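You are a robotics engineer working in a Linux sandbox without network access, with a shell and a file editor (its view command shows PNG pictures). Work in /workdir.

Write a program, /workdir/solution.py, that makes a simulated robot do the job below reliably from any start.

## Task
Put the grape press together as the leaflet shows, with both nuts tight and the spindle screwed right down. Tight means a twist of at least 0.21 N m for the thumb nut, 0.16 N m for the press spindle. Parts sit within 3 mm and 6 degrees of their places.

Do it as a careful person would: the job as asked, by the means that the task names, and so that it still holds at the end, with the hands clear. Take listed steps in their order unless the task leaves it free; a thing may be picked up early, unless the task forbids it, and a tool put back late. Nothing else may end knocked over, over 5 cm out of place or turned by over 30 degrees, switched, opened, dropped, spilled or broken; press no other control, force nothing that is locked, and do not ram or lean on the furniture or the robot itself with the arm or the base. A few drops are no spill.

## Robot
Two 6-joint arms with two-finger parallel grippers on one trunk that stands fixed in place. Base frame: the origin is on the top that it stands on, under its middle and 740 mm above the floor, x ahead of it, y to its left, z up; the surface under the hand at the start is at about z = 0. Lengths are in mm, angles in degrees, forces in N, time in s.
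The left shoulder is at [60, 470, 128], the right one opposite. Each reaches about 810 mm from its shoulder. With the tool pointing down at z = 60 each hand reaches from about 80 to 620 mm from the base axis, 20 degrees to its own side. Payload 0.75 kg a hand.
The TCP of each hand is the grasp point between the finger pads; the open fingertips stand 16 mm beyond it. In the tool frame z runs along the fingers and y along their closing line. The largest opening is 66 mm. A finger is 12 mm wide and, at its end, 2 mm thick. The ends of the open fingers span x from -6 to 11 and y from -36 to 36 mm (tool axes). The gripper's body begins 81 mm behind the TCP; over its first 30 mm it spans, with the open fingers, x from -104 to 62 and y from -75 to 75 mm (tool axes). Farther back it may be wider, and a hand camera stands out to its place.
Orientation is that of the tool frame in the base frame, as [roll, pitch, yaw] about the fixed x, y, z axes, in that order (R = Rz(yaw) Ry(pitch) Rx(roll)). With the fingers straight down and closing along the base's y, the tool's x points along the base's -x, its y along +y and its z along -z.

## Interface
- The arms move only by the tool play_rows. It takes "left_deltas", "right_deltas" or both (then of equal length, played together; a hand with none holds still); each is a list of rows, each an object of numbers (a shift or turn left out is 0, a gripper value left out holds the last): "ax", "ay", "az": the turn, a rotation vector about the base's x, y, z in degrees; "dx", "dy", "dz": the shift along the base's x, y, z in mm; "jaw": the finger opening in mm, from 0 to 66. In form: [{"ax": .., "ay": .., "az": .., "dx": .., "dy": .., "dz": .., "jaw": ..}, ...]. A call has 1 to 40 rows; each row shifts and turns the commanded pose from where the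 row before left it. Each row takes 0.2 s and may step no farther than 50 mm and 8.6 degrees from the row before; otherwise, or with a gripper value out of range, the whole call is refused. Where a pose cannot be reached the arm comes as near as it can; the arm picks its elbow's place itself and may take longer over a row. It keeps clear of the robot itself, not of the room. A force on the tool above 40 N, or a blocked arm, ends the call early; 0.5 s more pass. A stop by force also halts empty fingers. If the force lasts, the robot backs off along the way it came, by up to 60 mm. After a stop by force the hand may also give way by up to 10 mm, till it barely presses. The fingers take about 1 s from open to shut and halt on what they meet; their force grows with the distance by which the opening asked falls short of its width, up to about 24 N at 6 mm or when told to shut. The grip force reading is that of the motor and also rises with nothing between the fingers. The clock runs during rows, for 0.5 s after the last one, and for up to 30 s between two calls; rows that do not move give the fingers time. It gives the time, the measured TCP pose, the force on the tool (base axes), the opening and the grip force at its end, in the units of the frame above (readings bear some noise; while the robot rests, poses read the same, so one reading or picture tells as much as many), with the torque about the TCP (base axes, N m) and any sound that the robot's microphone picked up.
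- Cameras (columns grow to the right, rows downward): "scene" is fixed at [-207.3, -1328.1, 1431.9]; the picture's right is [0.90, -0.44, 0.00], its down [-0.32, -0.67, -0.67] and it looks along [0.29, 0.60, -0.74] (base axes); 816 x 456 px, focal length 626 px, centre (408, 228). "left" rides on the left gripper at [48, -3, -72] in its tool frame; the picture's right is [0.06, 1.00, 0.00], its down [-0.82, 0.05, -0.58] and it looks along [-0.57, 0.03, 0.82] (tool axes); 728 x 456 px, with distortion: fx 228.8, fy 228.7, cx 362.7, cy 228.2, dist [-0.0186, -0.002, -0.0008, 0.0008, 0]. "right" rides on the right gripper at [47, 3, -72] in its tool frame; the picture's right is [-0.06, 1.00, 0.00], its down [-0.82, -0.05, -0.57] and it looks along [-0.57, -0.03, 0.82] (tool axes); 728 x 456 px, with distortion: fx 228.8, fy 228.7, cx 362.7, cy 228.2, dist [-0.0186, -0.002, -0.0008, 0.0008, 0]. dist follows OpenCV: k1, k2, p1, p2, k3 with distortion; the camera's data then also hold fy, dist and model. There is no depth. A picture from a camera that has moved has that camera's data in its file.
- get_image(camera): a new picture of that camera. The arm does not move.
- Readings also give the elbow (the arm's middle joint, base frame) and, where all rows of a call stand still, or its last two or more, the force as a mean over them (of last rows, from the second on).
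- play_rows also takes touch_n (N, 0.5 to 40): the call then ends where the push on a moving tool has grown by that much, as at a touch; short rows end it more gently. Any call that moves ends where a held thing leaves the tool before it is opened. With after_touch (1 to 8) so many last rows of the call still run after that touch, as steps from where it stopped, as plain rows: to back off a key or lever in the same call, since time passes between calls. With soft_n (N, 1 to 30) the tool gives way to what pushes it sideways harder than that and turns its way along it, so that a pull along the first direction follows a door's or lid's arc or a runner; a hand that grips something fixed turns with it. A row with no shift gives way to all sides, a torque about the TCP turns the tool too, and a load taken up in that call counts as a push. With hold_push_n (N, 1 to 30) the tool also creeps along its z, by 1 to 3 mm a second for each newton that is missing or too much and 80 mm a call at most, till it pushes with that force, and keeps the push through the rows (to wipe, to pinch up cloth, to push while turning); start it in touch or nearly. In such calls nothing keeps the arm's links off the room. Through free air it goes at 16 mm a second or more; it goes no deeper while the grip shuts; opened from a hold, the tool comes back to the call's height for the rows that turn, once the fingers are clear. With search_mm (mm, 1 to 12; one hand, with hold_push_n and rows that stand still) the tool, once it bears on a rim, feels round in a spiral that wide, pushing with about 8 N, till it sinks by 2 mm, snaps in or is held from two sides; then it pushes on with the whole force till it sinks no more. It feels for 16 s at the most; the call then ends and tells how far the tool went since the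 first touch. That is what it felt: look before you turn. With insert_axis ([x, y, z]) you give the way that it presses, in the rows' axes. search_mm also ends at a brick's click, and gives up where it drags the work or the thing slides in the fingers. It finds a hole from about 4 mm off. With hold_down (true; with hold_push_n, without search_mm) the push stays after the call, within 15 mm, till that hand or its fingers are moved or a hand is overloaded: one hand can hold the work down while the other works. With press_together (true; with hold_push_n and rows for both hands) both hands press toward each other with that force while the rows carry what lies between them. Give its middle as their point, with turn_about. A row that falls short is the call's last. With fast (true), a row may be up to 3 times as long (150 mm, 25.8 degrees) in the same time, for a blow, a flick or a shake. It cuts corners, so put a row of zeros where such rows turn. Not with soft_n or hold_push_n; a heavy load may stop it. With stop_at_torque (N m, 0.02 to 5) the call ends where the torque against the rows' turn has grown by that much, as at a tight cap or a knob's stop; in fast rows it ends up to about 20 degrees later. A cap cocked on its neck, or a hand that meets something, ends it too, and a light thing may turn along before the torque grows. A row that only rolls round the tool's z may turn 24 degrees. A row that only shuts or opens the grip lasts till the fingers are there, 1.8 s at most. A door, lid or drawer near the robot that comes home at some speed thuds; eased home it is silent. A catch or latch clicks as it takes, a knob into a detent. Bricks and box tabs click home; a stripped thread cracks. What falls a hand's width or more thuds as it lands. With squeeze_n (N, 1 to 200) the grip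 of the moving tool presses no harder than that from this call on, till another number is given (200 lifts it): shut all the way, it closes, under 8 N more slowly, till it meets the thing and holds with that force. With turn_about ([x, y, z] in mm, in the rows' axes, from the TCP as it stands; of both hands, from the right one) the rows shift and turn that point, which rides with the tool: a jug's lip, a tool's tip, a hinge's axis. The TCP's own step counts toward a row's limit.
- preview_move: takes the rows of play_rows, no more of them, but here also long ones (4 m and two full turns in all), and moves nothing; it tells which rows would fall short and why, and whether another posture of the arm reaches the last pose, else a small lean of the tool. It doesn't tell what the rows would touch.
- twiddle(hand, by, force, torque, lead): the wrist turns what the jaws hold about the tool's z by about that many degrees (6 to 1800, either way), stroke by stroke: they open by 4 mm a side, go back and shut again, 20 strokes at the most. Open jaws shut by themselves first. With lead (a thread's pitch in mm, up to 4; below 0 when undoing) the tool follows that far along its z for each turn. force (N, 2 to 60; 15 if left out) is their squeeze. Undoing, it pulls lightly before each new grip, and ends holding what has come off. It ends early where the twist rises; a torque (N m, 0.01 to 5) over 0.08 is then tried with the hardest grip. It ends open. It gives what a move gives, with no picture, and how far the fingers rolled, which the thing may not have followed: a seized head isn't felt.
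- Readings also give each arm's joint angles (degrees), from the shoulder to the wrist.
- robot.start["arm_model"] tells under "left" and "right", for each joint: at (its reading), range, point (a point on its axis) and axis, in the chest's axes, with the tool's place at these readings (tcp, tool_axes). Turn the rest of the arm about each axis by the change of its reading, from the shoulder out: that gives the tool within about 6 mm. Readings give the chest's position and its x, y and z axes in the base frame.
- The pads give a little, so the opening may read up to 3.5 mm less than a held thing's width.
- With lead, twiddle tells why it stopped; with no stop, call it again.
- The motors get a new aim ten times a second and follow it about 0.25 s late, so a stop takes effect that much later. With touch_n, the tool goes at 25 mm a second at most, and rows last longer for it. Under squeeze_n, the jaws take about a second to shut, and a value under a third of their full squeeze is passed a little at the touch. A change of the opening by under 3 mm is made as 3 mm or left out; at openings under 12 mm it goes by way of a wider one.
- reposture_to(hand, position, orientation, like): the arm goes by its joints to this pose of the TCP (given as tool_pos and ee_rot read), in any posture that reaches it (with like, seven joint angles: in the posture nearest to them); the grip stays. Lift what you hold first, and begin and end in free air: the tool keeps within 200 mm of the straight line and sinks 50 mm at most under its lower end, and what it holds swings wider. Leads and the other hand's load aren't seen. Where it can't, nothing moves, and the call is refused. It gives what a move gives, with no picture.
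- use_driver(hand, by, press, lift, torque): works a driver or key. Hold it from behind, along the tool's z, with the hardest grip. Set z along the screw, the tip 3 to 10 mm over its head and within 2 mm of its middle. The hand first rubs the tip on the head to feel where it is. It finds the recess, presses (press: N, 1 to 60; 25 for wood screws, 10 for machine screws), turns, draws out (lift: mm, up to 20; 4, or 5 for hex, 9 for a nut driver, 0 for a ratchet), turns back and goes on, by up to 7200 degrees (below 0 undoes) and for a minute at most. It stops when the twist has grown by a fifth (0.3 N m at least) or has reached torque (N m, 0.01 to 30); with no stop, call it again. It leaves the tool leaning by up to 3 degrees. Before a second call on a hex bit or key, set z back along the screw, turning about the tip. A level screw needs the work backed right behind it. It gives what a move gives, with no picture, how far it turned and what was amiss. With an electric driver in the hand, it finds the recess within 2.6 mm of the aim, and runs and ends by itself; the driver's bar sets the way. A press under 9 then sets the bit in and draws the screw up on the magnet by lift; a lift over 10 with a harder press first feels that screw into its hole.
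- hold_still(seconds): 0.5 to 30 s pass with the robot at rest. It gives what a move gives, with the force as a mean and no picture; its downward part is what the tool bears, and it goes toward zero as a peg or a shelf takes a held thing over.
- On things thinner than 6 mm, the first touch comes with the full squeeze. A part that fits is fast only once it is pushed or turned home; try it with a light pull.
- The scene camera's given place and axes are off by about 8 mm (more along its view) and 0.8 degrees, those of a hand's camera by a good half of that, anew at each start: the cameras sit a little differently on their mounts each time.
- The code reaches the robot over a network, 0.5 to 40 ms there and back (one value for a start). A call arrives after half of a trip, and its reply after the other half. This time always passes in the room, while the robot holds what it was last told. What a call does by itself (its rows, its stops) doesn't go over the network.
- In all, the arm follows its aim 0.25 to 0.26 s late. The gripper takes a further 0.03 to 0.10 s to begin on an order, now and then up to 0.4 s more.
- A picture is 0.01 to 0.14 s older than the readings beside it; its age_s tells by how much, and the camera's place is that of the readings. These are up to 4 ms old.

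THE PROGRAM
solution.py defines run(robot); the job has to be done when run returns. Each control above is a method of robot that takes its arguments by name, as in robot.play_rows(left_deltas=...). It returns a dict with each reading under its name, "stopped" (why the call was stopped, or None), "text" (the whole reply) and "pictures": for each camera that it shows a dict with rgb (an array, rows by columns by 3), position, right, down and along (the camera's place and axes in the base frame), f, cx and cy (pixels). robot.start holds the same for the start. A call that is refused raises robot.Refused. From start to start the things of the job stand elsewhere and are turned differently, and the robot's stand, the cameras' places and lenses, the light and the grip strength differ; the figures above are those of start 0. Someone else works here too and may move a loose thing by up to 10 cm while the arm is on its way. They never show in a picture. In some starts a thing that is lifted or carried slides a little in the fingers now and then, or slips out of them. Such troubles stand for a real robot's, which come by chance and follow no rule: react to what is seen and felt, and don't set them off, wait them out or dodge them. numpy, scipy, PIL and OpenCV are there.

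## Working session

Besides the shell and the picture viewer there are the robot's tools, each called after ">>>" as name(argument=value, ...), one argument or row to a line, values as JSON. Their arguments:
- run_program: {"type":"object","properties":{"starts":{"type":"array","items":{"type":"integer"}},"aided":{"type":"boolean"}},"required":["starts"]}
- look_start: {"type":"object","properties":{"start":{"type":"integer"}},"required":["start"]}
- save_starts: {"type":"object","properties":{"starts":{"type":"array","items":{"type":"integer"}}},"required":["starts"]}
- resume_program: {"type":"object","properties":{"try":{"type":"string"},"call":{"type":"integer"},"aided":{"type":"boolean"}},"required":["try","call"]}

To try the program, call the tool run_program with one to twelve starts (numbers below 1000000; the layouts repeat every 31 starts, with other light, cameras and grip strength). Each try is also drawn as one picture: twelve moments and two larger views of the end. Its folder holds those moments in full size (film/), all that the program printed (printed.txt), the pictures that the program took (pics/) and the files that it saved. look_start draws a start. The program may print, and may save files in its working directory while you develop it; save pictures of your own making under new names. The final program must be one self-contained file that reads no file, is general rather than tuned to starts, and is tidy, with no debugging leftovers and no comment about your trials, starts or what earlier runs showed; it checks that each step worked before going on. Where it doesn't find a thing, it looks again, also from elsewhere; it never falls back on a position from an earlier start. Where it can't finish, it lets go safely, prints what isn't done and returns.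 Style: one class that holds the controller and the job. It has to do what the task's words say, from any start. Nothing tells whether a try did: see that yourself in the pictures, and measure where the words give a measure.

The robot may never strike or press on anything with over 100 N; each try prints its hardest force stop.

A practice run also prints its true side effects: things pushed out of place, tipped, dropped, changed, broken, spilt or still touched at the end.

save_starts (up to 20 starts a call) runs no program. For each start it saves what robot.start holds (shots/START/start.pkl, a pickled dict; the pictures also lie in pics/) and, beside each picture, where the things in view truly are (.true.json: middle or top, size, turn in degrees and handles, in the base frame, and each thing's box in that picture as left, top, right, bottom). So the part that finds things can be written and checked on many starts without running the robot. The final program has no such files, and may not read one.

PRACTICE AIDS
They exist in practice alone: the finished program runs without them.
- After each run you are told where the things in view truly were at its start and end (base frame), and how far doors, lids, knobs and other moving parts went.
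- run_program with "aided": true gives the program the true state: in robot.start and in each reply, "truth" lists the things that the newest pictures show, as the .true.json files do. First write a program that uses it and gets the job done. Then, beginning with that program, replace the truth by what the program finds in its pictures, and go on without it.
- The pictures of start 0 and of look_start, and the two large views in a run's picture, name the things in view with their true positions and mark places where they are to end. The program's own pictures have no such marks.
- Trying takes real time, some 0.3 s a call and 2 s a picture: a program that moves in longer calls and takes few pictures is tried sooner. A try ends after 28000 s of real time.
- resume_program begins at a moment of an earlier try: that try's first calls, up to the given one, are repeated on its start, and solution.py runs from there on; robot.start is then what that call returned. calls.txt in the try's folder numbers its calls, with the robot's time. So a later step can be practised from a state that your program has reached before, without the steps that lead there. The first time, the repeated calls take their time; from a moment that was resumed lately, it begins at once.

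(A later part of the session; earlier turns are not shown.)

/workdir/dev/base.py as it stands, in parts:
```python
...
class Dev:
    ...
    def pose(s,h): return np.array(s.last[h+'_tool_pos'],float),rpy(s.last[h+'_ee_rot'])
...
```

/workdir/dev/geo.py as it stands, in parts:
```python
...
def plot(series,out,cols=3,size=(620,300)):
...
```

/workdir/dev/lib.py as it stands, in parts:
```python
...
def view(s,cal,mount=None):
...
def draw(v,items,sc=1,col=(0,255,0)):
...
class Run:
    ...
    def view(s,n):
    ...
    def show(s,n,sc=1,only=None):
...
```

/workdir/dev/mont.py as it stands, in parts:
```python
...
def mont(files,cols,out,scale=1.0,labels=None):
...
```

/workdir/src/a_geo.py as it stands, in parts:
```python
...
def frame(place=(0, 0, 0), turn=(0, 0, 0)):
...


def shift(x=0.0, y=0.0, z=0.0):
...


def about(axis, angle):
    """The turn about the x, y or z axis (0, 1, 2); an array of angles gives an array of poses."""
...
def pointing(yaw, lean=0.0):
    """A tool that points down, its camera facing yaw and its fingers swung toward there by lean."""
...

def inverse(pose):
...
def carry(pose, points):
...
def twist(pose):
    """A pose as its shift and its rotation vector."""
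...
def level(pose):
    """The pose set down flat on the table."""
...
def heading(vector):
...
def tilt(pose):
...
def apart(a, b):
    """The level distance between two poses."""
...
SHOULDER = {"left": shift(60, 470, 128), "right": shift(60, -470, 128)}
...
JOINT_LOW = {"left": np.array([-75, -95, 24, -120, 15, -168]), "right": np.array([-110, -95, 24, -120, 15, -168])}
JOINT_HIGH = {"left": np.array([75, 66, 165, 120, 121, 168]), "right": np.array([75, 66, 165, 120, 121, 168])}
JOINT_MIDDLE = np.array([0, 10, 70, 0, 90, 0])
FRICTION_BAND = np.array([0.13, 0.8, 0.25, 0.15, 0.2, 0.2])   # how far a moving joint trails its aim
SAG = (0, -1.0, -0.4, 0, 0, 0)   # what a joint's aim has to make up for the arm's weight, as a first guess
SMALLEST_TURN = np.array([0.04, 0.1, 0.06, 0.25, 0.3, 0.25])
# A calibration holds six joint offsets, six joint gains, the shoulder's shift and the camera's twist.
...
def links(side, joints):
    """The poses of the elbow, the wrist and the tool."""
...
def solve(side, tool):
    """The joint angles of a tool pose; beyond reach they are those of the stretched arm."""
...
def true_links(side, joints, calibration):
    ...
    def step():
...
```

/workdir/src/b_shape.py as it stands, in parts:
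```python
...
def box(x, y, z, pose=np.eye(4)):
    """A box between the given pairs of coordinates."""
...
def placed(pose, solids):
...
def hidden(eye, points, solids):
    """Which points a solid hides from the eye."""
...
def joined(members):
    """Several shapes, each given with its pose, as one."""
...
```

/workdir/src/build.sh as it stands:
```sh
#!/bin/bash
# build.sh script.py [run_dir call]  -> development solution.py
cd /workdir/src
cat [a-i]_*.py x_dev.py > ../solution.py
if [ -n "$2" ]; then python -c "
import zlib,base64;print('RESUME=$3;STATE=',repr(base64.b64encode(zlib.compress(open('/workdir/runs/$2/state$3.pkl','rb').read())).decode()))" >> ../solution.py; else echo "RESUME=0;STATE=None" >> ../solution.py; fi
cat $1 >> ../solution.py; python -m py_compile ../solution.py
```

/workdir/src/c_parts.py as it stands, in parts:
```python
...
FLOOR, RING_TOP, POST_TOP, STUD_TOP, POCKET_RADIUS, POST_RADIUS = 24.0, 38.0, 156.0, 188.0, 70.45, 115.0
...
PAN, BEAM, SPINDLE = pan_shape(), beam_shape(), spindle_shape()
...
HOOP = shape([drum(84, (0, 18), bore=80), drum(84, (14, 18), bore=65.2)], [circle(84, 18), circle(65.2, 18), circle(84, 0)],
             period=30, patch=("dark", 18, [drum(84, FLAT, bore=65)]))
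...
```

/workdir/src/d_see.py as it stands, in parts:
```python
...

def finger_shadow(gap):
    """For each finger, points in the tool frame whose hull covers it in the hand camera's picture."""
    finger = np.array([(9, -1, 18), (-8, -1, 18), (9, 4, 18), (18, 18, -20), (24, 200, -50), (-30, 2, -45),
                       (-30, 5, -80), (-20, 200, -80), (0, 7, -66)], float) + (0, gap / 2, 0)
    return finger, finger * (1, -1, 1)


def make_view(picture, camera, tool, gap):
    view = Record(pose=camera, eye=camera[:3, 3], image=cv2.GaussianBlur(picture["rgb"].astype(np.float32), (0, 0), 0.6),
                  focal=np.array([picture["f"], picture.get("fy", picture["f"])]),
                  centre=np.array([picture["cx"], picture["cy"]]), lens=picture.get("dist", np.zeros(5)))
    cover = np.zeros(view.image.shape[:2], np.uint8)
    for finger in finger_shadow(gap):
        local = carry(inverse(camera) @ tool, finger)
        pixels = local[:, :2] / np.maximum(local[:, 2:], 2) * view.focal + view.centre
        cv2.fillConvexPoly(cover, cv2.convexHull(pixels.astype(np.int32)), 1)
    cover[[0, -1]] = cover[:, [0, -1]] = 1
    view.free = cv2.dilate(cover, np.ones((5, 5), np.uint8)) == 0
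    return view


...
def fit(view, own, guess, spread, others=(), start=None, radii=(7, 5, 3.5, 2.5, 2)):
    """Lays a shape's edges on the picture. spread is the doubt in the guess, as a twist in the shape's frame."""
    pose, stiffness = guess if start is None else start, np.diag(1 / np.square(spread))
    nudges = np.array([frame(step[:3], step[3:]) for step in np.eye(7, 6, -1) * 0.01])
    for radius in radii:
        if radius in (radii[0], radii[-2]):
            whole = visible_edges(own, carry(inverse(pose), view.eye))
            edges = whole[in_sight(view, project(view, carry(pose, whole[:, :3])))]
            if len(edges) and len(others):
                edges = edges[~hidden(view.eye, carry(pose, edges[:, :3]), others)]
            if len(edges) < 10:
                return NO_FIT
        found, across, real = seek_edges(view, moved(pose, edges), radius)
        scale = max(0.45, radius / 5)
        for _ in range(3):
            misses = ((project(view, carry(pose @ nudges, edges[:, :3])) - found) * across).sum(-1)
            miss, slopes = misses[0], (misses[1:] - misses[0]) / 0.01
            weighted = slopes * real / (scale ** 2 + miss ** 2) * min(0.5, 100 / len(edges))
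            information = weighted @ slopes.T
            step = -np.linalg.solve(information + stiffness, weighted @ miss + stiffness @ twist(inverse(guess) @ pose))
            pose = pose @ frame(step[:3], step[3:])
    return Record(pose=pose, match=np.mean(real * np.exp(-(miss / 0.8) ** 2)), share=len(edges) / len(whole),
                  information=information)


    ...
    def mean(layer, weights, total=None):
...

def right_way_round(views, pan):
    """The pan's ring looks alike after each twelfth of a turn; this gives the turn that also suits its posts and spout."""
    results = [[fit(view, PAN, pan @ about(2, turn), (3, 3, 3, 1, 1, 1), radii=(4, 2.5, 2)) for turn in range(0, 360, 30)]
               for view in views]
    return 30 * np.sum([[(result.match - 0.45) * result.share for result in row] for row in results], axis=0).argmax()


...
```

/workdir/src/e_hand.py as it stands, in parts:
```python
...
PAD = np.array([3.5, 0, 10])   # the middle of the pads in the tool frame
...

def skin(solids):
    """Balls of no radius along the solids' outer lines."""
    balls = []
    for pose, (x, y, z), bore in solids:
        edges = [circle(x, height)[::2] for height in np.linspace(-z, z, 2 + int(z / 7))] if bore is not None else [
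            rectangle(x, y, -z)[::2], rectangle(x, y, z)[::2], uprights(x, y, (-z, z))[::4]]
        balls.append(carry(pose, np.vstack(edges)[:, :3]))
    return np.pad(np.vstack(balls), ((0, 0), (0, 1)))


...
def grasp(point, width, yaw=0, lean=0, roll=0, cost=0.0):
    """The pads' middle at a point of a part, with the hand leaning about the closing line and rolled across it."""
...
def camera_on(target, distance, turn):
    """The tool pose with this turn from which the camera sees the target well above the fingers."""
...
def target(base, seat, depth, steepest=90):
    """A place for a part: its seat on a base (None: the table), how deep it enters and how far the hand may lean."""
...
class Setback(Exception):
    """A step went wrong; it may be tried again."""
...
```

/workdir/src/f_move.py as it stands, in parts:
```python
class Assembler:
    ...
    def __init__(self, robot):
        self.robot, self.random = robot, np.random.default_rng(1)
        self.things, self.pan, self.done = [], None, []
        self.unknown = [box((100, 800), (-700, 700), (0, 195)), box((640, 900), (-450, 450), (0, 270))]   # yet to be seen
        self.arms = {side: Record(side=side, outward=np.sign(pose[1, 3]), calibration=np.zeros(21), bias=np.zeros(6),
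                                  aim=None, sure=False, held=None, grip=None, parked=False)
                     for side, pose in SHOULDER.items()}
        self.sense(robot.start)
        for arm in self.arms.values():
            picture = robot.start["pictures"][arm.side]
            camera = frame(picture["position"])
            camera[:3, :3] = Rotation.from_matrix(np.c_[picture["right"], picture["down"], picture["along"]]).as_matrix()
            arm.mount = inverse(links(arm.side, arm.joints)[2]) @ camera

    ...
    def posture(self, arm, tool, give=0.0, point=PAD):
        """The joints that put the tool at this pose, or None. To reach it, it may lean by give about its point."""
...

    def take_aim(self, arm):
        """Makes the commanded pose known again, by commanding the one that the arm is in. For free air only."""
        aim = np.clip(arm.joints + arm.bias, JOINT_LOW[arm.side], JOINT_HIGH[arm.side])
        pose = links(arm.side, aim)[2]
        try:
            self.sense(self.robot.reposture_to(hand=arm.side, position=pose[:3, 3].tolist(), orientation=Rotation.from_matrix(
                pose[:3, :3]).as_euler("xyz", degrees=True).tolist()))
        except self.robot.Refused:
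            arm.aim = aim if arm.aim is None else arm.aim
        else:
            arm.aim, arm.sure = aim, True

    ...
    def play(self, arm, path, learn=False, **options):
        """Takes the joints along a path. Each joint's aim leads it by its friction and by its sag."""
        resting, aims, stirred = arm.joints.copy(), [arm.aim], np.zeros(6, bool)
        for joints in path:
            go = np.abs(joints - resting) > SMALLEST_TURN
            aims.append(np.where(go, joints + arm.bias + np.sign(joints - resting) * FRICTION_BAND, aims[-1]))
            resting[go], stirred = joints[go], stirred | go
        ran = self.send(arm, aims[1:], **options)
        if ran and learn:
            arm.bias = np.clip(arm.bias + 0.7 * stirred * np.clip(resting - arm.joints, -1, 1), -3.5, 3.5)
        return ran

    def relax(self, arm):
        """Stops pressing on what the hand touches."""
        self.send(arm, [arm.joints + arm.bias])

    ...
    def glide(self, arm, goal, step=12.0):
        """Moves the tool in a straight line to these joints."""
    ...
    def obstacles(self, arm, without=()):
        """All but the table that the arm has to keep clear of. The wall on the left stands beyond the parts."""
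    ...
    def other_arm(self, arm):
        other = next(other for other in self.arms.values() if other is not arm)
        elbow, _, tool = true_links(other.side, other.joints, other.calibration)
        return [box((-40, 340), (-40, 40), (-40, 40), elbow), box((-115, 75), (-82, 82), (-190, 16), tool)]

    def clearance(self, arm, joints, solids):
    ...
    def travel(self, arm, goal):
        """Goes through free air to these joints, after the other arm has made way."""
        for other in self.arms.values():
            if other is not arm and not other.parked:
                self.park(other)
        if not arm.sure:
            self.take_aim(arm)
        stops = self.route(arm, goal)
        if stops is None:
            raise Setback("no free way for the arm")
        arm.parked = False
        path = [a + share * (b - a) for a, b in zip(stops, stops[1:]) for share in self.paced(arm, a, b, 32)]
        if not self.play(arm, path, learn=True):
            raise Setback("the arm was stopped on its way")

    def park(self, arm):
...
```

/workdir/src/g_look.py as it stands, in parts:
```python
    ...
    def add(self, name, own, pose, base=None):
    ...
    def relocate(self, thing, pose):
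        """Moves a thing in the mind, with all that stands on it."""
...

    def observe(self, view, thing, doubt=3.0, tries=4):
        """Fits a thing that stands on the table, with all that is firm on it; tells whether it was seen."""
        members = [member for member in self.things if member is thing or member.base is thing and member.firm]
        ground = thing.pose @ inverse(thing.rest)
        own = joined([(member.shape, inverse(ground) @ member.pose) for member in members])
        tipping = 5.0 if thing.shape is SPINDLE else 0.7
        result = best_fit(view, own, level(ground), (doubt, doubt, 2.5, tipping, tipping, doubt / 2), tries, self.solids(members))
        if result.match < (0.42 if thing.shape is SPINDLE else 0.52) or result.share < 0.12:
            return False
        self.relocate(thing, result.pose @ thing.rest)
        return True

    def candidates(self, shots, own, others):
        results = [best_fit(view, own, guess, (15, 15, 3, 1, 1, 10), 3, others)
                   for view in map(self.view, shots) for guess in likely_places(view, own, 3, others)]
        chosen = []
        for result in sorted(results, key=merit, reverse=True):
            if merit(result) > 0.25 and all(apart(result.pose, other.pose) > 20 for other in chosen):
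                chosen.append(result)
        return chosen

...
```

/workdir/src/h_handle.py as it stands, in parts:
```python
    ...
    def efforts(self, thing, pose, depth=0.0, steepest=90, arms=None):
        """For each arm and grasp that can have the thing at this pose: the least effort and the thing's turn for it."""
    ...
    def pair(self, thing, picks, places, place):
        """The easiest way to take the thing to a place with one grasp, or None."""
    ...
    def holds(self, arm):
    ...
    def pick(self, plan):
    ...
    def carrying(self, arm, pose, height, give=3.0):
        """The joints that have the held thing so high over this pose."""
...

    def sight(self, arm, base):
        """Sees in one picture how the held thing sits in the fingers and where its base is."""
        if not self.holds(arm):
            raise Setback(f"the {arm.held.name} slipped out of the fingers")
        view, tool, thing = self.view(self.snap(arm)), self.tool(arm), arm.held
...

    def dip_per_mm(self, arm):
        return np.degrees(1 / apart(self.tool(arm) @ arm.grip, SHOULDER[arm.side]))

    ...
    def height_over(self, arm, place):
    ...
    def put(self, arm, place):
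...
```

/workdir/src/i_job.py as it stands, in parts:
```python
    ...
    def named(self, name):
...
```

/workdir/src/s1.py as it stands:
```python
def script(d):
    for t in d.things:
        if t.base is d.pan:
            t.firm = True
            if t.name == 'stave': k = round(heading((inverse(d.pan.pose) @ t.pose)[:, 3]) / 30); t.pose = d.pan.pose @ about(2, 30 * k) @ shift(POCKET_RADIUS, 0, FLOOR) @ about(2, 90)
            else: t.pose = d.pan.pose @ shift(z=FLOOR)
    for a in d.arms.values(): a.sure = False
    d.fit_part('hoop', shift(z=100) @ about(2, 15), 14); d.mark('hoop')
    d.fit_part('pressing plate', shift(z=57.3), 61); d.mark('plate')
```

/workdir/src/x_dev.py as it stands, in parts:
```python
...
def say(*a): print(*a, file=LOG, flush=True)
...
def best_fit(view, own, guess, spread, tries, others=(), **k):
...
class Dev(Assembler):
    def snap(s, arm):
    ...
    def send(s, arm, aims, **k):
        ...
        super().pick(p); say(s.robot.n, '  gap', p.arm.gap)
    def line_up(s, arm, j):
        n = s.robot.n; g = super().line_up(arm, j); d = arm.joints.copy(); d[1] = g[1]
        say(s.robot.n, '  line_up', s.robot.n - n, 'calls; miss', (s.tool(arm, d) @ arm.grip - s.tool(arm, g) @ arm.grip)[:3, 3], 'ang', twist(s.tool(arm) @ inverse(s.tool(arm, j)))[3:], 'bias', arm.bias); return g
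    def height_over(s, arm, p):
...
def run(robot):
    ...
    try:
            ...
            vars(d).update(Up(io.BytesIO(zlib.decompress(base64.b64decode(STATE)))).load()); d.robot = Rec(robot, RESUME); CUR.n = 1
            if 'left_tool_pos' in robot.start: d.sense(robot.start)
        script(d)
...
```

```bash
cd /workdir/dev
cat > t.py <<'E'
from lib import *
R=Run('018');Q=Run('016')
n=sorted(Q.meta)
ims=[R.show(1040,1),R.show(1027,1),Q.show(n[2],1),Q.show(n[6],1)]
mont(ims,2,'../tmp/a.png')
E
python t.py; cat mont.py
```

```text
import sys,cv2,numpy as np
def mont(files,cols,out,scale=1.0,labels=None):
    ims=[cv2.imread(f) if isinstance(f,str) else f for f in files]
    ims=[cv2.resize(i,None,fx=scale,fy=scale,interpolation=cv2.INTER_AREA if scale<1 else cv2.INTER_CUBIC) for i in ims]
    h=max(i.shape[0] for i in ims);w=max(i.shape[1] for i in ims)
    rows=(len(ims)+cols-1)//cols
    M=np.zeros((rows*h,cols*w,3),np.uint8)
    for k,i in enumerate(ims):
        M[k//cols*h:k//cols*h+i.shape[0],k%cols*w:k%cols*w+i.shape[1]]=i
        l=labels[k] if labels else (files[k][-28:] if isinstance(files[k],str) else str(k))
        cv2.putText(M,l,(k%cols*w+3,k//cols*h+14),0,0.45,(0,255,255),1)
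    cv2.imwrite(out,M)
if __name__=='__main__':
    mont(sys.argv[4:],int(sys.argv[2]),sys.argv[1],float(sys.argv[3]))
```

View /workdir/tmp/a.png

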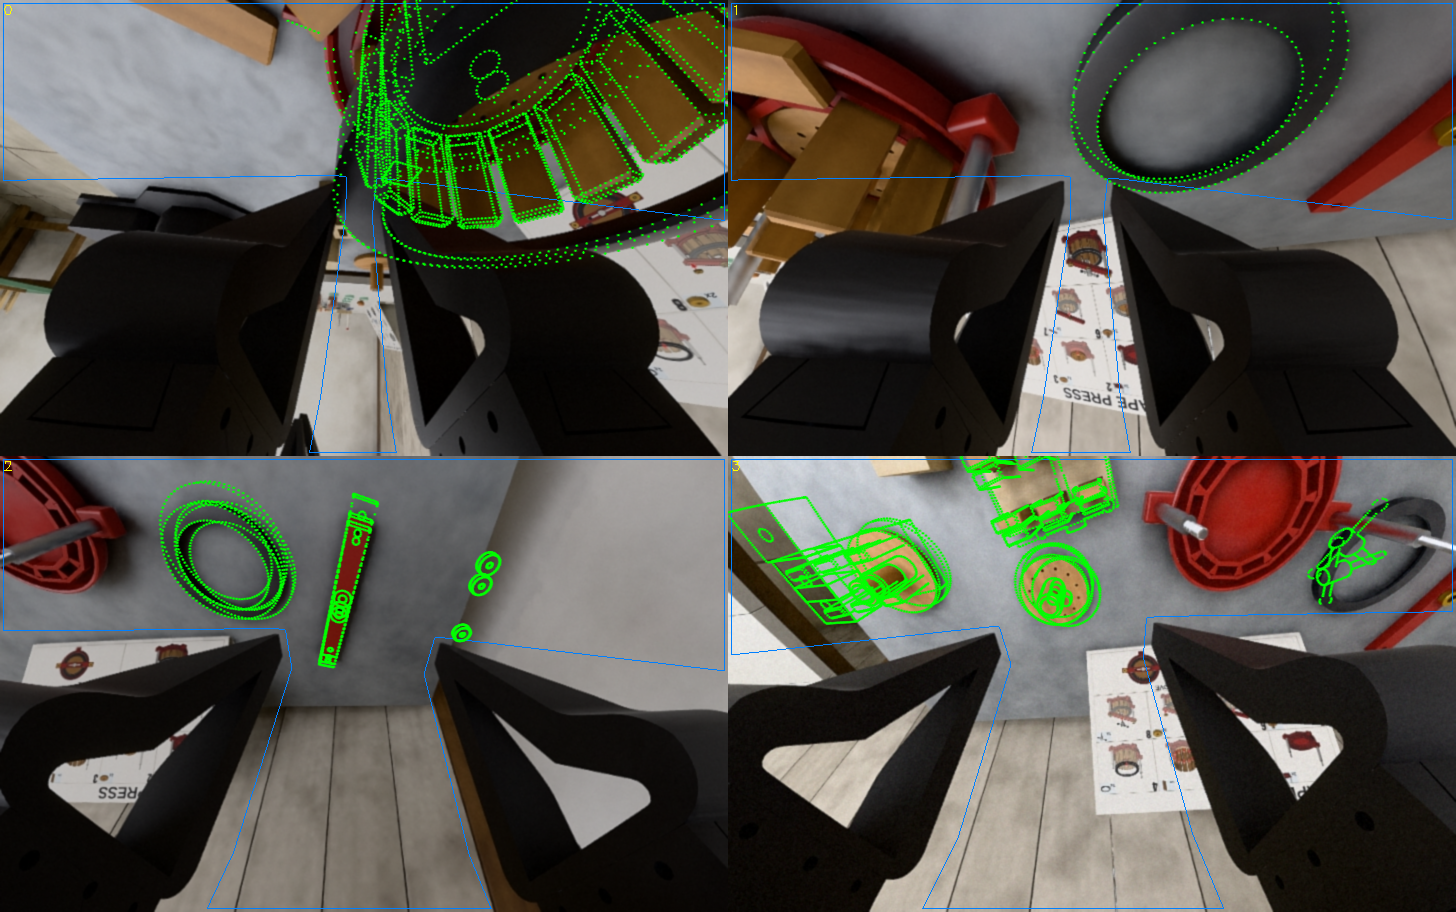

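```bash
cd /workdir/src; python - <<'E'
s=open('d_see.py').read()
a=s.index('def finger_shadow');b=s.index('def make_view')
s=s[:a]+'''def finger_shadow(gap):
    """Sets of points in the tool frame whose hulls cover the fingers and their carriages in the hand camera's picture."""
    blade = [(9.5, -1, 18), (-8, -1, 18), (9.5, 4, 18), (16, 14, -9), (23, 25, -33), (-30, 2, -45), (-30, 5, -80), (0, 7, -66)]
    carriage = [(27, 12, -42), (27, 200, -42), (-20, 200, -80), (-30, 5, -80)]
    return [np.add(points, (0, gap / 2, 0)) * (1, side, 1) for points in (blade, carriage) for side in (-1, 1)]


'''+s[b:]
open('d_see.py','w').write(s)
E
cd ../dev; cat > t.py <<'E'
from lib import *
R=Run('018');Q=Run('016')
n=sorted(Q.meta)
k=[m for m in n if Q.meta[m]['gap']<14 and Q.meta[m]['side']=='right']
ims=[draw(v,[]) for v in(R.view(1040),Q.view(k[3]),Q.view(n[2]),Q.view(n[6]))]
mont(ims,2,'../tmp/a.png')
E
python t.py
```

```text
(no output)
```

View /workdir/tmp/a.png

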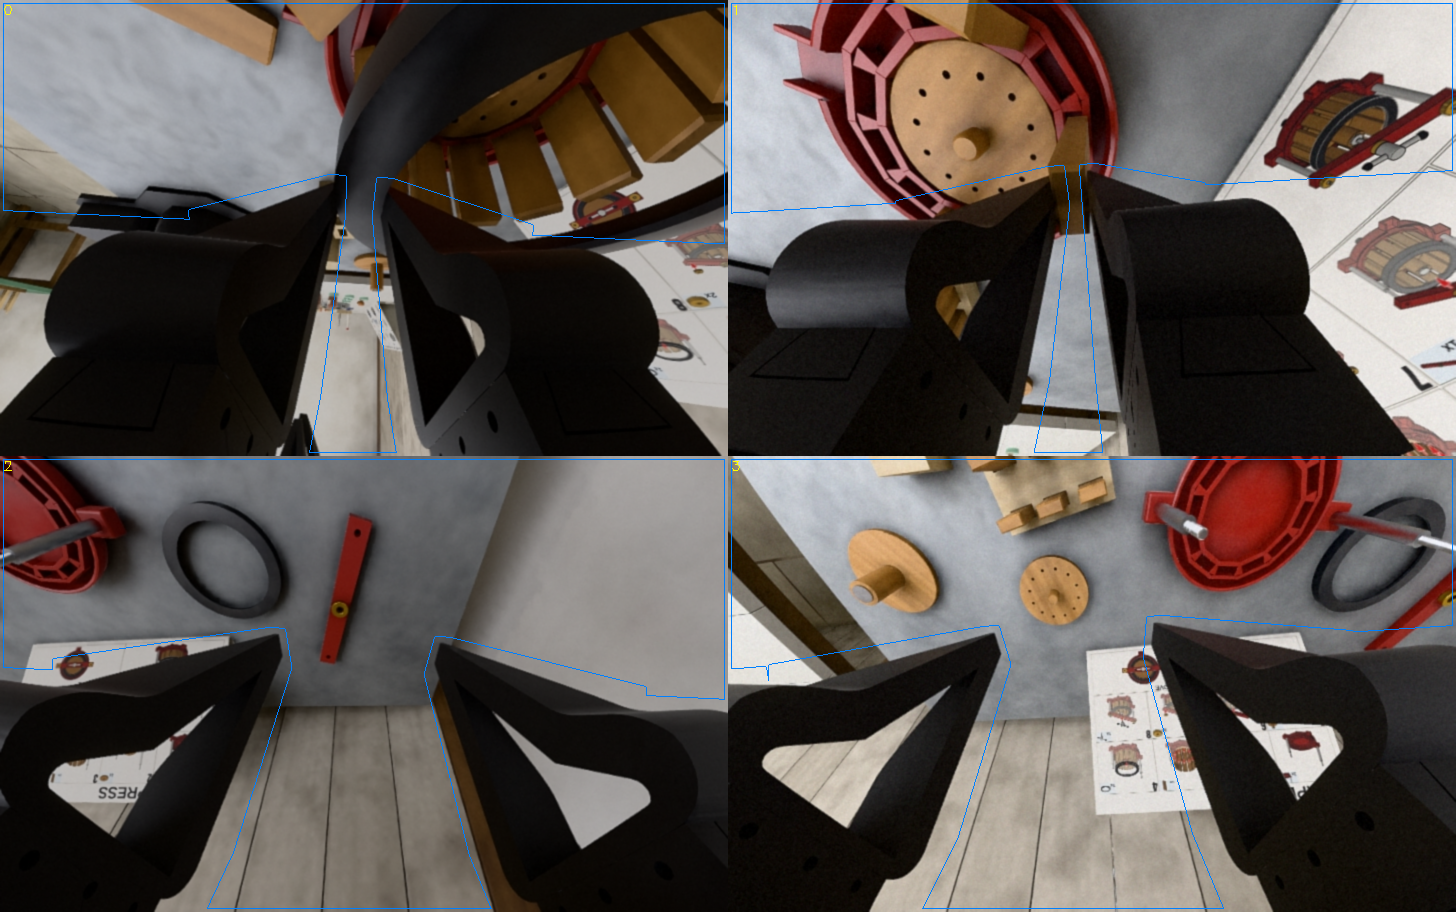

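```bash
cd /workdir/src; python - <<'E'
def sub(f,*pairs):
    s=open(f).read()
    for a,b in pairs:
        assert s.count(a)==1,(f,a,s.count(a))
        s=s.replace(a,b)
    open(f,'w').write(s)
open('/workdir/dev/sub.py','w').write('''def sub(f,*pairs):
    f='/workdir/src/'+f;s=open(f).read()
    for a,b in pairs:
        assert s.count(a)==1,(f,a,s.count(a))
        s=s.replace(a,b)
    open(f,'w').write(s)
def cut(f,start,end,new):
    f='/workdir/src/'+f;s=open(f).read()
    assert s.count(start)==1,(start,s.count(start))
    a=s.index(start);b=s.index(end,a+1) if end else len(s)
    open(f,'w').write(s[:a]+new+s[b:])
''')
sub('a_geo.py',('''FRICTION_BAND = np.array([0.13, 0.8, 0.25, 0.15, 0.2, 0.2])   # how far a moving joint trails its aim
SAG = (0, -1.0, -0.4, 0, 0, 0)   # what a joint's aim has to make up for the arm's weight, as a first guess
''','''# Friction and weight keep a joint off its aim. These are first guesses at the aim's lead while a joint turns back and on,
# and what each mm of reach adds to it.
LEAD = np.array([[-0.13, -1.0, -0.7, -0.15, -0.3, -0.2], [0.13, -0.2, -0.1, 0.15, 0.15, 0.2]])
LEAD_PER_MM = np.array([[0, -0.0028, 0, 0, 0, 0], [0, 0, 0, 0, 0, 0]])
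'''))
sub('f_move.py',('bias=np.zeros(6),\n                                  aim=None, sure=False, held=None, grip=None, parked=False)','lead=LEAD.copy(),\n                                  aim=None, sure=False, held=None, grip=None, parked=False, watching=False)'),
('''    def take_aim(self, arm):''','''    def other(self, arm):
        return self.arms["left" if arm.side == "right" else "right"]

    def leads(self, arm, joints):
        return arm.lead + LEAD_PER_MM * apart(links(arm.side, joints)[2], SHOULDER[arm.side])

    def idle_aim(self, arm):
        """The aim that leaves the arm where it is."""
        return np.clip(arm.joints + self.leads(arm, arm.joints).mean(0), JOINT_LOW[arm.side] - 0.5, JOINT_HIGH[arm.side] + 0.5)

    def take_aim(self, arm):'''),
('np.clip(arm.joints + arm.bias, JOINT_LOW[arm.side], JOINT_HIGH[arm.side])','self.idle_aim(arm)'),
('''        resting, aims, stirred = arm.joints.copy(), [arm.aim], np.zeros(6, bool)
        for joints in path:
            go = np.abs(joints - resting) > SMALLEST_TURN
            aims.append(np.where(go, joints + arm.bias + np.sign(joints - resting) * FRICTION_BAND, aims[-1]))
            resting[go], stirred = joints[go], stirred | go
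        ran = self.send(arm, aims[1:], **options)
        if ran and learn:
            arm.bias = np.clip(arm.bias + 0.7 * stirred * np.clip(resting - arm.joints, -1, 1), -3.5, 3.5)
        return ran
''','''        resting, aims, way = arm.joints.copy(), [arm.aim], np.zeros(6)
        for joints in path:
            go, (back, on) = np.abs(joints - resting) > SMALLEST_TURN, self.leads(arm, joints)
            way[go], resting[go] = np.sign(joints - resting)[go], joints[go]
            aims.append(np.where(go, joints + np.where(way > 0, on, back), aims[-1]))
        ran = self.send(arm, aims[1:], **options)
        if ran and learn:
            lesson = np.array([way < 0, way > 0]) * np.clip(resting - arm.joints, -1, 1)
            arm.lead = LEAD + np.clip(0.9 * (arm.lead - LEAD) + 0.45 * lesson, -1.5, 1.5)
        return ran
'''),
('[arm.joints + arm.bias]','[self.idle_aim(arm)]'),
('''        other = next(other for other in self.arms.values() if other is not arm)
        elbow, _, tool = true_links(other.side, other.joints, other.calibration)
        return [box((-40, 340), (-40, 40), (-40, 40), elbow), box((-115, 75), (-82, 82), (-190, 16), tool)]
''','''        other = self.other(arm)
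        elbow, _, tool = true_links(other.side, other.joints, other.calibration)
        return [box((-40, 340), (-40, 40), (-40, 40), elbow)] + placed(tool, hand_solids(other.gap))
'''),
('''        for other in self.arms.values():
            if other is not arm and not other.parked:
                self.park(other)
''','''        if not (self.other(arm).parked or self.other(arm).watching or arm.watching):
            self.park(self.other(arm))
'''))
sub('e_hand.py',('''def skin(solids):''','''def hand_solids(gap):
    return [box((-115, 75), (-82, 82), (-190, -75))] + [
        box((x0, x1), (-gap / 2 - y, gap / 2 + y), z) for x0, x1, y, z in ((-30, 28, 28, (-75, -20)), (-15, 17, 16, (-20, 0)),
                                                                          (-7, 13, 8, (0, 16)))]


def skin(solids):'''))
sub('d_see.py',('''                  information=information)''','''                  information=information, frame=pose, doubt=np.linalg.inv(information + stiffness))'''),
('''def right_way_round''','''def doubt_at(pose, result):
    """The covariance of a fit, as that of a twist in the frame of this pose."""
    relative = inverse(pose) @ result.frame
    levers = np.array([twist(relative @ frame(step[:3], step[3:]) @ inverse(relative)) for step in 0.01 * np.eye(6)]) / 0.01
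    return levers.T @ result.doubt @ levers + np.diag(np.square([0.1] * 3 + [0.05] * 3))


def fused(part, base, part_again, base_again):
    """The poses of a part and its base from one view, bettered by how the two stand to each other in a second view."""
    news = twist(inverse(part.pose) @ base.pose @ inverse(base_again.pose) @ part_again.pose)
    doubts = [doubt_at(part.pose, part), doubt_at(part.pose, base)]
    weighed = np.linalg.solve(sum(doubts) + doubt_at(part_again.pose, part_again) + doubt_at(part_again.pose, base_again), news)
    own, other = (part.pose @ frame(step[:3], step[3:]) for step in (doubts[0] @ weighed, -doubts[1] @ weighed))
    return own, other @ inverse(part.pose) @ base.pose


def right_way_round'''))
E
python - <<'E'
import sys; sys.path.insert(0,'/workdir/dev')
from sub import *
cut('g_look.py','    def observe(','    def candidates(','''    def behold(self, view, thing, doubt=3.0, tries=4, others=()):
        """Fits a thing that stands on the table, with all that is firm on it; gives the fit, or None if it is not seen."""
        members = [member for member in self.things if member is thing or member.base is thing and member.firm]
        ground = thing.pose @ inverse(thing.rest)
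        own = joined([(member.shape, inverse(ground) @ member.pose) for member in members])
        tipping = 5.0 if thing.shape is SPINDLE else max(0.7, doubt / 8)
        result = best_fit(view, own, level(ground), (doubt, doubt, max(2.5, doubt / 2), tipping, tipping, doubt / 2), tries,
                          self.solids(members) + list(others))
        if result.match < (0.42 if thing.shape is SPINDLE else 0.52) or result.share < 0.12:
            return None
        result.pose = result.pose @ thing.rest
        return result

    def observe(self, view, thing, doubt=3.0, tries=4):
        if result := self.behold(view, thing, doubt, tries):
            self.relocate(thing, result.pose)
        return result

    def stand_by(self, arm, spot):
        """Has the other hand's camera watch this spot from the side."""
        watcher = self.other(arm)
        facing, solids = heading(spot - SHOULDER[watcher.side][:3, 3]), self.obstacles(watcher) + self.other_arm(watcher)
        points = spot + 30 * np.array(list(product((-1, 1), repeat=3)))
        stances = []
        for swing, lean, distance in product(range(-75, 76, 15), (35, 45, 55, 65), (230, 270, 320)):
            tool = camera_on(spot, distance, pointing(facing + swing, lean))
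            joints = self.posture(watcher, tool)
            if joints is not None and self.clearance(watcher, joints, solids) > 45:
                blind = hidden(carry(tool, (48, 0, -72)), points, self.other_arm(watcher)).mean()
                stances.append((100 * blind + abs(swing) / 6 + abs(lean - 55) / 3 + distance / 8, joints))
        watcher.watching = True
        for _, joints in sorted(stances, key=lambda stance: stance[0])[:4]:
            with suppress(Setback):
                return self.travel(watcher, joints)
        watcher.watching = False

''')
cut('h_handle.py','    def sight(','    def dip_per_mm(','''    def in_hand(self, arm, view):
        """Fits the held thing in the hand's own picture."""
        tool, thing = self.tool(arm), arm.held
        spread = np.array((2, 0.8, 1.5, 5 if thing.shape in (SPINDLE, HOOP) else 1.5, 3, 1.5))
        pivot = inverse(arm.first_grip) @ shift(*PAD)
        result = best_fit(view, thing.shape, tool @ arm.first_grip, spread, 4, pivot=pivot)
        if result.match < 0.62:
            slid = best_fit(view, thing.shape, tool @ arm.grip, spread * (3, 1, 4, 2, 3, 1), 25, pivot=pivot)
            if slid.match > result.match + 0.1:
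                result, arm.first_grip = slid, inverse(tool) @ slid.pose
        if result.match < 0.35:
            result = Record(pose=tool @ arm.grip, frame=tool @ arm.grip @ pivot, doubt=np.diag(np.square(2 * spread)))
        return result

    def sight(self, arm, base):
        """Sees how the held thing sits in the fingers and where its base is; tells whether the base was seen."""
        if not self.holds(arm):
            raise Setback(f"the {arm.held.name} slipped out of the fingers")
        view, thing, watcher = self.view(self.snap(arm)), arm.held, self.other(arm)
        part = self.in_hand(arm, view)
        thing.pose = part.pose
        own = base and (self.observe(view, base) or self.observe(view, base, 10, 20))
        if base and watcher.watching:
            view, hand = self.view(self.snap(watcher)), self.other_arm(watcher)
            if again := self.behold(view, base, 12, 12, hand):
                own = own or Record(pose=base.pose, frame=base.pose, doubt=np.diag(np.square((6, 6, 4, 1, 1, 1))))
                change = again.pose @ inverse(base.pose)
                seen = best_fit(view, thing.shape, change @ thing.pose, (8, 8, 8, 8, 8, 8), 20,
                                placed(change, self.solids([thing]) + hand))
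                if seen.match > 0.5:
                    thing.pose, pose = fused(part, own, seen, again)
                    self.relocate(base, pose)
        arm.grip = inverse(self.tool(arm)) @ thing.pose
        return base is None or own is not None

''')
sub('x_dev.py',("'bias', arm.bias","'lead', (arm.lead - LEAD).ravel()"),
("            if 'left_tool_pos' in robot.start","            for a in d.arms.values(): vars(a).setdefault('lead', LEAD.copy()); vars(a).setdefault('watching', False)\n            if 'left_tool_pos' in robot.start"),
("    def line_up(s, arm, j):","""    def sight(s, arm, base):
        r = super().sight(arm, base); t = arm.held
        say(s.robot.n, '  sight', r, 'grip change', twist(shift(*-PAD) @ arm.grip @ inverse(arm.first_grip) @ shift(*PAD)), 'on base', twist(inverse(base.pose) @ t.pose) if base else '', 'tilt', round(tilt(t.pose), 1)); s.truths(t.name.split()[-1], 'pan'); return r
    def truths(s, *names):
        for o in s.robot.truth or []:
            if any(n in o['name'] for n in names): say('      truth', {k: v for k, v in o.items() if k not in ('box', 'size')})
    def line_up(s, arm, j):"""))
E
grep -n "thing.shape in" h_handle.py; cat ../shots/0/pics/*right*.true.json | head -c 900
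```

```text
175:        spread = np.array((2, 0.8, 1.5, 5 if thing.shape in (SPINDLE, HOOP) else 1.5, 3, 1.5))
{"time_s": 0.0, "things": [{"name": "grape press pan", "centre": [370.0, -117.0, 94.0], "size": [262.0, 222.0, 188.0], "yaw": -95.0, "tilt": 0, "foot_top_z": [0.0, 188.0], "box": [304, 66, 513, 232]}, {"name": "drain board", "centre": [478.0, -384.0, 17.0], "size": [113.0, 113.0, 34.0], "yaw": 18.0, "tilt": 0, "foot_top_z": [0.0, 34.0], "box": [254, 202, 290, 250]}, {"name": "oak stave", "centre": [191.0, 150.0, 51.0], "size": [28.0, 12.0, 90.0], "yaw": -55.0, "tilt": 0, "foot_top_z": [6.0, 96.0], "box": [656, -20, 680, -9]}, {"name": "oak stave", "centre": [218.0, 112.0, 51.0], "size": [28.0, 12.0, 90.0], "yaw": -55.0, "tilt": 0, "foot_top_z": [6.0, 96.0], "box": [608, -25, 718, 32]}, {"name": "oak stave", "centre": [244.0, 75.0, 51.0], "size": [28.0, 12.0, 90.0], "yaw": -55.0, "tilt": 0, "foot_top_z": [6.0, 96.0], "box": [566, 9, 660, 58]}, {"name": "oak stave", "centre": [235.0, 181.0
```

```bash
cd /workdir/src; sed -i 's/thing.shape in (SPINDLE, HOOP)/thing.name in ("spindle", "hoop")/' h_handle.py
cat > fix1024.txt <<'E'
def fix(d):
    for t in d.things:
        if t.base is d.pan:
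            t.firm = True
            if t.name == 'stave': k = round(heading((inverse(d.pan.pose) @ t.pose)[:, 3]) / 30); t.pose = d.pan.pose @ about(2, 30 * k) @ shift(POCKET_RADIUS, 0, FLOOR) @ about(2, 90)
            else: t.pose = d.pan.pose @ shift(z=FLOOR)
    for a in d.arms.values(): a.sure = False
E
cat fix1024.txt - > s1.py <<'E'
def script(d):
    fix(d); hoop = d.named('hoop')[0]; L = d.arms['left']
    for tips, lean, roll in ((8, 30, 0), (8, 0, 0), (11.5, 0, 0), (4, 0, 0), (6, 0, 8), (6, 0, -8)):
        say('=====', tips, lean, roll)
        HOOP.grasps = [grasp((0, 74.6, tips + 6 * (np.cos(np.radians(lean)) + np.sin(np.radians(lean)))), 19, 0, lean, roll)]
        place = target(None, level(hoop.pose), 0)
        picks = d.efforts(hoop, hoop.pose, arms=[L]); plan = d.pair(hoop, picks, picks, place)
        d.pick(plan)
        d.glide(L, d.carrying(L, place.seat, 45, 5), 9)
        d.sight(L, None); d.height_over(L, place)
        d.put(L, plan.place)
E
./build.sh s1.py 016_start0 1024
```

```text
(no output)
```

>>> resume_program(
  try="016_start0",
  call=1024,
  aided=true,
)

```text
start 0: the program ran to its end; ended at 1280 s after 113 calls; force stops 0; side effects: none; picture: runs/021_start0/film.png
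truly, at the start (base frame, mm): grape press pan middle [370.0, -117.0, 94.0], turned -95.0 degrees; drain board middle [478.0, -384.0, 17.0], turned 18.0 degrees; oak stave middle [191.0, 150.0, 51.0], turned -55.0 degrees; oak stave middle [218.0, 112.0, 51.0], turned -55.0 degrees; oak stave middle [244.0, 75.0, 51.0], turned -55.0 degrees; oak stave middle [235.0, 181.0, 51.0], turned -55.0 degrees; oak stave middle [262.0, 143.0, 51.0], turned -55.0 degrees; oak stave middle [288.0, 106.0, 51.0], turned -55.0 degrees; oak stave middle [293.0, -326.0, 51.0], turned -78.0 degrees; oak stave middle [303.0, -370.0, 51.0], turned -78.0 degrees; oak stave middle [313.0, -415.0, 51.0], turned -78.0 degrees; oak stave middle [346.0, -314.0, 51.0], turned -78.0 degrees; oak stave middle [356.0, -359.0, 51.0], turned -78.0 degrees; oak stave middle [366.0, -404.0, 51.0], turned -78.0 degrees; basket hoop middle [458.0, 128.0, 9.0], turned -90.0 degrees; pressing plate middle [428.0, -632.0, 43.0], turned 34.0 degrees
truly, at the end (base frame, mm): grape press pan middle [366.0, -110.0, 94.0], turned -99.0 degrees; drain board middle [377.0, -113.0, 41.0], turned 64.0 degrees; oak stave middle [295.0, -70.0, 46.0], turned -42.0 degrees; oak stave middle [352.0, -47.0, 69.0], turned -159.0 degrees; oak stave middle [332.0, -169.0, 69.0], turned 141.0 degrees; oak stave middle [310.0, -137.0, 82.0], turned -64.0 degrees; oak stave middle [197.0, -127.0, 6.0], turned 71.0 degrees; oak stave middle [366.0, -181.0, 69.0], turned 172.0 degrees; basket hoop middle [460.0, 129.0, 9.0], turned -85.0 degrees; pressing plate middle [428.0, -632.0, 43.0], turned 34.0 degrees; press crossbar middle [519.0, 301.0, 14.0], turned 165.0 degrees; thumb nut middle [102.0, 281.0, 7.0],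 turned -124.0 degrees; thumb nut middle [204.0, 284.0, 7.0], turned 151.0 degrees; press spindle middle [215.0, -560.0, 14.0], turned -106.0 degrees; stave holder middle [239.0, 127.0, 13.0], turned -55.0 degrees; spindle holder middle [285.0, -515.0, 30.0], turned -90.0 degrees
```

```bash
cd /workdir/runs/; cat $(ls -d 0* | tail -1)/log.txt | cut -c1-230
```

```text
===== 8 30 0
1024 pick hoop left at [466.3 127.5  -2. ] w 19 tilt 30 cost 3.0 to [466.3 127.5   0. ]
1025 reposture_to  | stops so far: 1, the hardest at 40 N
    fit 1027 group 0.89/0.71 d [-1.7 -1.3 -0.3  0.1  0.4 -0. ] at [464.6 126.2  -0.3]
1036   gap 16.9
    fit 1038 HOOP 0.84/0.21 d [-0.8  1.7  0.7 -0.2  0.1 -0.9] at [466.6 132.   43. ]
1038   sight True grip change [ 0.3  0.2 -0.7  0.6 -0.1  0.7] on base  tilt 0.5
      truth {'name': 'grape press pan', 'centre': [366.0, -110.0, 94.0], 'yaw': -99.0, 'tilt': 0, 'foot_top_z': [0.0, 188.0]}
      truth {'name': 'basket hoop', 'centre': [460.0, 133.0, 52.0], 'yaw': -92.0, 'tilt': 1, 'foot_top_z': [42.0, 62.0]}
1038   height 43.0 of 0 off [0.3 4.6] F [4.4, -2.8, -6.4] gap 16.9
    fit 1040 HOOP 0.79/0.21 d [-0.8  1.7  0.7 -0.2  0.  -1. ] at [465.7 129.3  18. ]
1040   sight True grip change [ 0.3  0.2 -0.8  0.6 -0.2  0.8] on base  tilt 0.2
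      truth {'name': 'grape press pan', 'centre': [366.0, -110.0, 94.0], 'yaw': -99.0, 'tilt': 0, 'foot_top_z': [0.0, 188.0]}
      truth {'name': 'basket hoop', 'centre': [459.0, 131.0, 26.0], 'yaw': -91.0, 'tilt': 1, 'foot_top_z': [16.0, 37.0]}
1042   height -1.3 of 0 off [ 1.6 -0.4] F [0.8, 0.1, 6.0] gap 16.9
===== 8 0 0
1045 pick hoop left at [466.3 127.5   0. ] w 19 tilt 0 cost 0.1 to [466.3 127.5   0. ]
    fit 1047 group 0.92/0.58 d [ 2.   0.2 -1.1  0.  -0.1 -0. ] at [468.3 127.7  -1.1]
1053   gap 17.2
    fit 1055 HOOP 0.94/0.19 d [ 5.8 -3.4  2.3 -0.   0.8  2.6] at [472.5 125.8  41.2]
1055   sight True grip change [-3.5  0.  -1.7  0.4  0.7 -2.6] on base  tilt 1.2
      truth {'name': 'grape press pan', 'centre': [366.0, -110.0, 94.0], 'yaw': -99.0, 'tilt': 0, 'foot_top_z': [0.0, 188.0]}
      truth {'name': 'basket hoop', 'centre': [466.0, 127.0, 50.0], 'yaw': -86.0, 'tilt': 1, 'foot_top_z': [39.0, 60.0]}
1055   height 41.2 of 0 off [ 6.3 -1.6] F [1.1, -0.2, -5.8] gap 17.2
    fit 1057 HOOP 0.86/0.19 d [ 5.8 -3.4  2.5 -0.2  0.9  2.6] at [467.5 127.   21.2]
1057   sight True grip change [-3.5  0.  -1.7  0.6  0.7 -2.6] on base  tilt 0.5
      truth {'name': 'grape press pan', 'centre': [366.0, -110.0, 94.0], 'yaw': -99.0, 'tilt': 0, 'foot_top_z': [0.0, 188.0]}
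      truth {'name': 'basket hoop', 'centre': [461.0, 128.0, 29.0], 'yaw': -88.0, 'tilt': 1, 'foot_top_z': [19.0, 40.0]}
1059   height 0.2 of 0 off [1.  0.1] F [1.5, -0.5, 12.9] gap 17.2
===== 11.5 0 0
1062 pick hoop left at [466.3 127.5   0. ] w 19 tilt 0 cost 0.1 to [466.3 127.5   0. ]
    fit 1064 group 0.91/0.59 d [ 0.9  0.1 -1.2  0.  -0.1  0. ] at [467.2 127.6  -1.2]
1071   gap 16.9
    fit 1073 HOOP 0.84/0.23 d [ 4.6 -2.4  1.2  0.3  0.2  2. ] at [470.3 125.8  43.4]
1073   sight True grip change [-2.7  0.1 -1.4 -0.2  0.3 -2. ] on base  tilt 0.7
      truth {'name': 'grape press pan', 'centre': [366.0, -110.0, 94.0], 'yaw': -99.0, 'tilt': 0, 'foot_top_z': [0.0, 188.0]}
      truth {'name': 'basket hoop', 'centre': [463.0, 127.0, 53.0], 'yaw': -85.0, 'tilt': 0, 'foot_top_z': [43.0, 62.0]}
1073   height 43.4 of 0 off [ 4.  -1.7] F [-0.9, 0.9, -7.0] gap 16.9
    fit 1075 HOOP 0.68/0.26 d [ 5.1 -2.3 -0.9  1.4 -1.   2.1] at [466.9 128.9  12.7]
1075   sight True grip change [-2.8 -0.  -1.2 -1.7 -0.2 -2.1] on base  tilt 1.7
      truth {'name': 'grape press pan', 'centre': [366.0, -110.0, 94.0], 'yaw': -99.0, 'tilt': 0, 'foot_top_z': [0.0, 188.0]}
      truth {'name': 'basket hoop', 'centre': [459.0, 130.0, 24.0], 'yaw': -86.0, 'tilt': 0, 'foot_top_z': [14.0, 34.0]}
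1077   height -0.2 of 0 off [-0.8  0.4] F [4.9, -3.2, 13.0] gap 17.2
===== 4 0 0
1080 pick hoop left at [466.3 127.5   0. ] w 19 tilt 0 cost 0.1 to [466.3 127.5   0. ]
    fit 1082 group 0.92/0.57 d [-0.9  0.6 -1.   0.  -0.2 -0. ] at [465.4 128.   -1. ]
1088   gap 15.8
    fit 1090 HOOP 0.89/0.16 d [ 1.4 -1.9  4.1 -1.4  1.4  0.8] at [468.4 126.9  44.8]
1090   sight True grip change [-1.1 -0.6 -1.6  1.9  0.5 -0.8] on base  tilt 1.9
      truth {'name': 'grape press pan', 'centre': [366.0, -110.0, 94.0], 'yaw': -99.0, 'tilt': 0, 'foot_top_z': [0.0, 188.0]}
      truth {'name': 'basket hoop', 'centre': [462.0, 128.0, 52.0], 'yaw': -85.0, 'tilt': 1, 'foot_top_z': [42.0, 62.0]}
1090   height 44.8 of 0 off [ 2.1 -0.6] F [0.8, -1.3, -6.9] gap 15.8
    fit 1092 HOOP 0.92/0.16 d [ 1.4 -2.   4.1 -1.6  1.3  0.9] at [466.2 128.6  16.1]
1092   sight True grip change [-1.2 -0.7 -1.5  2.   0.4 -0.9] on base  tilt 0.2
      truth {'name': 'grape press pan', 'centre': [366.0, -110.0, 94.0], 'yaw': -99.0, 'tilt': 0, 'foot_top_z': [0.0, 188.0]}
      truth {'name': 'basket hoop', 'centre': [459.0, 130.0, 23.0], 'yaw': -85.0, 'tilt': 1, 'foot_top_z': [10.0, 35.0]}
1094   height 0.1 of 0 off [-0.1 -0.8] F [3.9, -2.1, 13.0] gap 15.4
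===== 6 0 8
1097 pick hoop left at [466.3 127.5   0. ] w 19 tilt 8 cost 0.4 to [466.3 127.5   0. ]
    fit 1099 group 0.87/0.64 d [ 0.8 -1.8 -1.2 -0.1  0.2  0. ] at [467.1 125.7  -1.2]
1109   gap 16.1
    fit 1111 HOOP 0.33/0.35 d [ 3.9 -1.8 -0.9  0.5 -1.6  1.6] at [468.7 126.4  37.6]
    fit 1111 HOOP 0.40/0.34 d [ 4.3 -3.1  0.4 -1.9 -1.9  0.7] at [469.2 125.1  38.9]
1111   sight True grip change [-0.  0.  0. -0. -0. -0.] on base  tilt 0.5
      truth {'name': 'grape press pan', 'centre': [366.0, -110.0, 94.0], 'yaw': -99.0, 'tilt': 0, 'foot_top_z': [0.0, 188.0]}
      truth {'name': 'basket hoop', 'centre': [460.0, 128.0, 59.0], 'yaw': -84.0, 'tilt': 7, 'foot_top_z': [35.0, 82.0]}
1111   height 38.5 of 0 off [-1.5  0.6] F [1.1, 0.1, -5.9] gap 16.1
    fit 1113 HOOP 0.65/0.22 d [ 2.3 -2.2  6.2 -3.7  1.2  1.2] at [467.1 125.7  20.8]
1113   sight True grip change [-1.4 -0.3 -1.1  3.8 -1.  -1. ] on base  tilt 3.5
      truth {'name': 'grape press pan', 'centre': [366.0, -110.0, 94.0], 'yaw': -99.0, 'tilt': 0, 'foot_top_z': [0.0, 188.0]}
      truth {'name': 'basket hoop', 'centre': [459.0, 128.0, 35.0], 'yaw': -84.0, 'tilt': 7, 'foot_top_z': [12.0, 58.0]}
1115   height -0.6 of 0 off [-1.2 -0.6] F [4.2, -1.9, 12.9] gap 16.1
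===== 6 0 -8
1118 pick hoop left at [466.3 127.5   0. ] w 19 tilt 8 cost 0.3 to [466.3 127.5   0. ]
    fit 1120 group 0.88/0.54 d [-1.9  0.3 -0.9  0.2 -0.1  0. ] at [464.4 127.7  -0.9]
1128   gap 15.6
    fit 1130 HOOP 0.97/0.14 d [-0.2 -1.   1.2 -0.3  0.5  0.2] at [466.3 128.6  39.9]
1130   sight True grip change [-0.2 -0.7 -0.6  0.5  0.3 -0.1] on base  tilt 0.8
      truth {'name': 'grape press pan', 'centre': [366.0, -110.0, 94.0], 'yaw': -99.0, 'tilt': 0, 'foot_top_z': [0.0, 188.0]}
      truth {'name': 'basket hoop', 'centre': [459.0, 130.0, 48.0], 'yaw': -85.0, 'tilt': 0, 'foot_top_z': [39.0, 58.0]}
1130   height 39.9 of 0 off [0.  1.1] F [-0.2, -0.8, -6.6] gap 15.6
    fit 1132 HOOP 0.97/0.14 d [-0.2 -0.9  1.2 -0.1  0.5  0.1] at [464.2 127.5  18.3]
1132   sight True grip change [-0.1 -0.7 -0.8  0.4  0.4 -0.1] on base  tilt 0.1
      truth {'name': 'grape press pan', 'centre': [366.0, -110.0, 94.0], 'yaw': -99.0, 'tilt': 0, 'foot_top_z': [0.0, 188.0]}
      truth {'name': 'basket hoop', 'centre': [457.0, 128.0, 27.0], 'yaw': -85.0, 'tilt': 0, 'foot_top_z': [17.0, 36.0]}
1134   height -1.9 of 0 off [1.  1.5] F [4.8, -4.4, 9.8] gap 15.4
== end call 1137 t=1280 cpu=2
```

```bash
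cd /workdir/runs/; tail -5 016_start0/log.txt | cut -c1-200; tail -3 016_start0/calls.txt; sed -n '1020,1026p' 021_start0/calls.txt; sed -n '80,82p;500,502p' 016_start0/calls.txt 021_start0/calls.txt;  sed -n '80,82p;500,502p' 021_start0/calls.txt; ls 016_start0/v10*; python ../dev/mont.py ../tmp/a.png 2 1 $(ls 016_start0/v10??.png | tail -2) 021_start0/v1027.png 021_start0/v1047.png; cat 016_start0/printed.txt | head
```

```text
1019   height 4.1 of 14.0 off [ 3.4 -8.7] F [-6.9, 16.3, 10.0] gap 11.0
    fit 1024 group 0.71/0.33 d [ 0.   0.2 -0.6  0.3  0.3  0.1] at [ 383.4 -110.9   -0.6]
    fit 1024 STAVE 0.68/0.72 d [ 0.2 -0.8  1.2 -0.4 -0.7 -0.6] at [ 317.  -137.2   24.1]
== stave call 1024 t=1163 cpu=116
== end call 1024 t=1163 cpu=116
1022 1161.7 s play_rows
1023 1163.2 s play_rows
1024 1163.2 s get_image
1020 1158.8 s play_rows
1021 1159.8 s play_rows
1022 1161.7 s play_rows
1023 1163.2 s play_rows
1024 1167.3 s get_image
1025 1168.1 s reposture_to
1026 1173.1 s play_rows
80 179.1 s get_image
81 181.3 s play_rows
82 184.0 s play_rows
500 636.0 s play_rows
501 636.7 s play_rows
502 637.5 s play_rows
80 179.1 s get_image
81 181.3 s play_rows
82 184.0 s play_rows
500 636.0 s play_rows
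501 636.7 s play_rows
502 637.5 s play_rows
016_start0/v10.png
016_start0/v1004.png
016_start0/v101.png
016_start0/v1024.png
```

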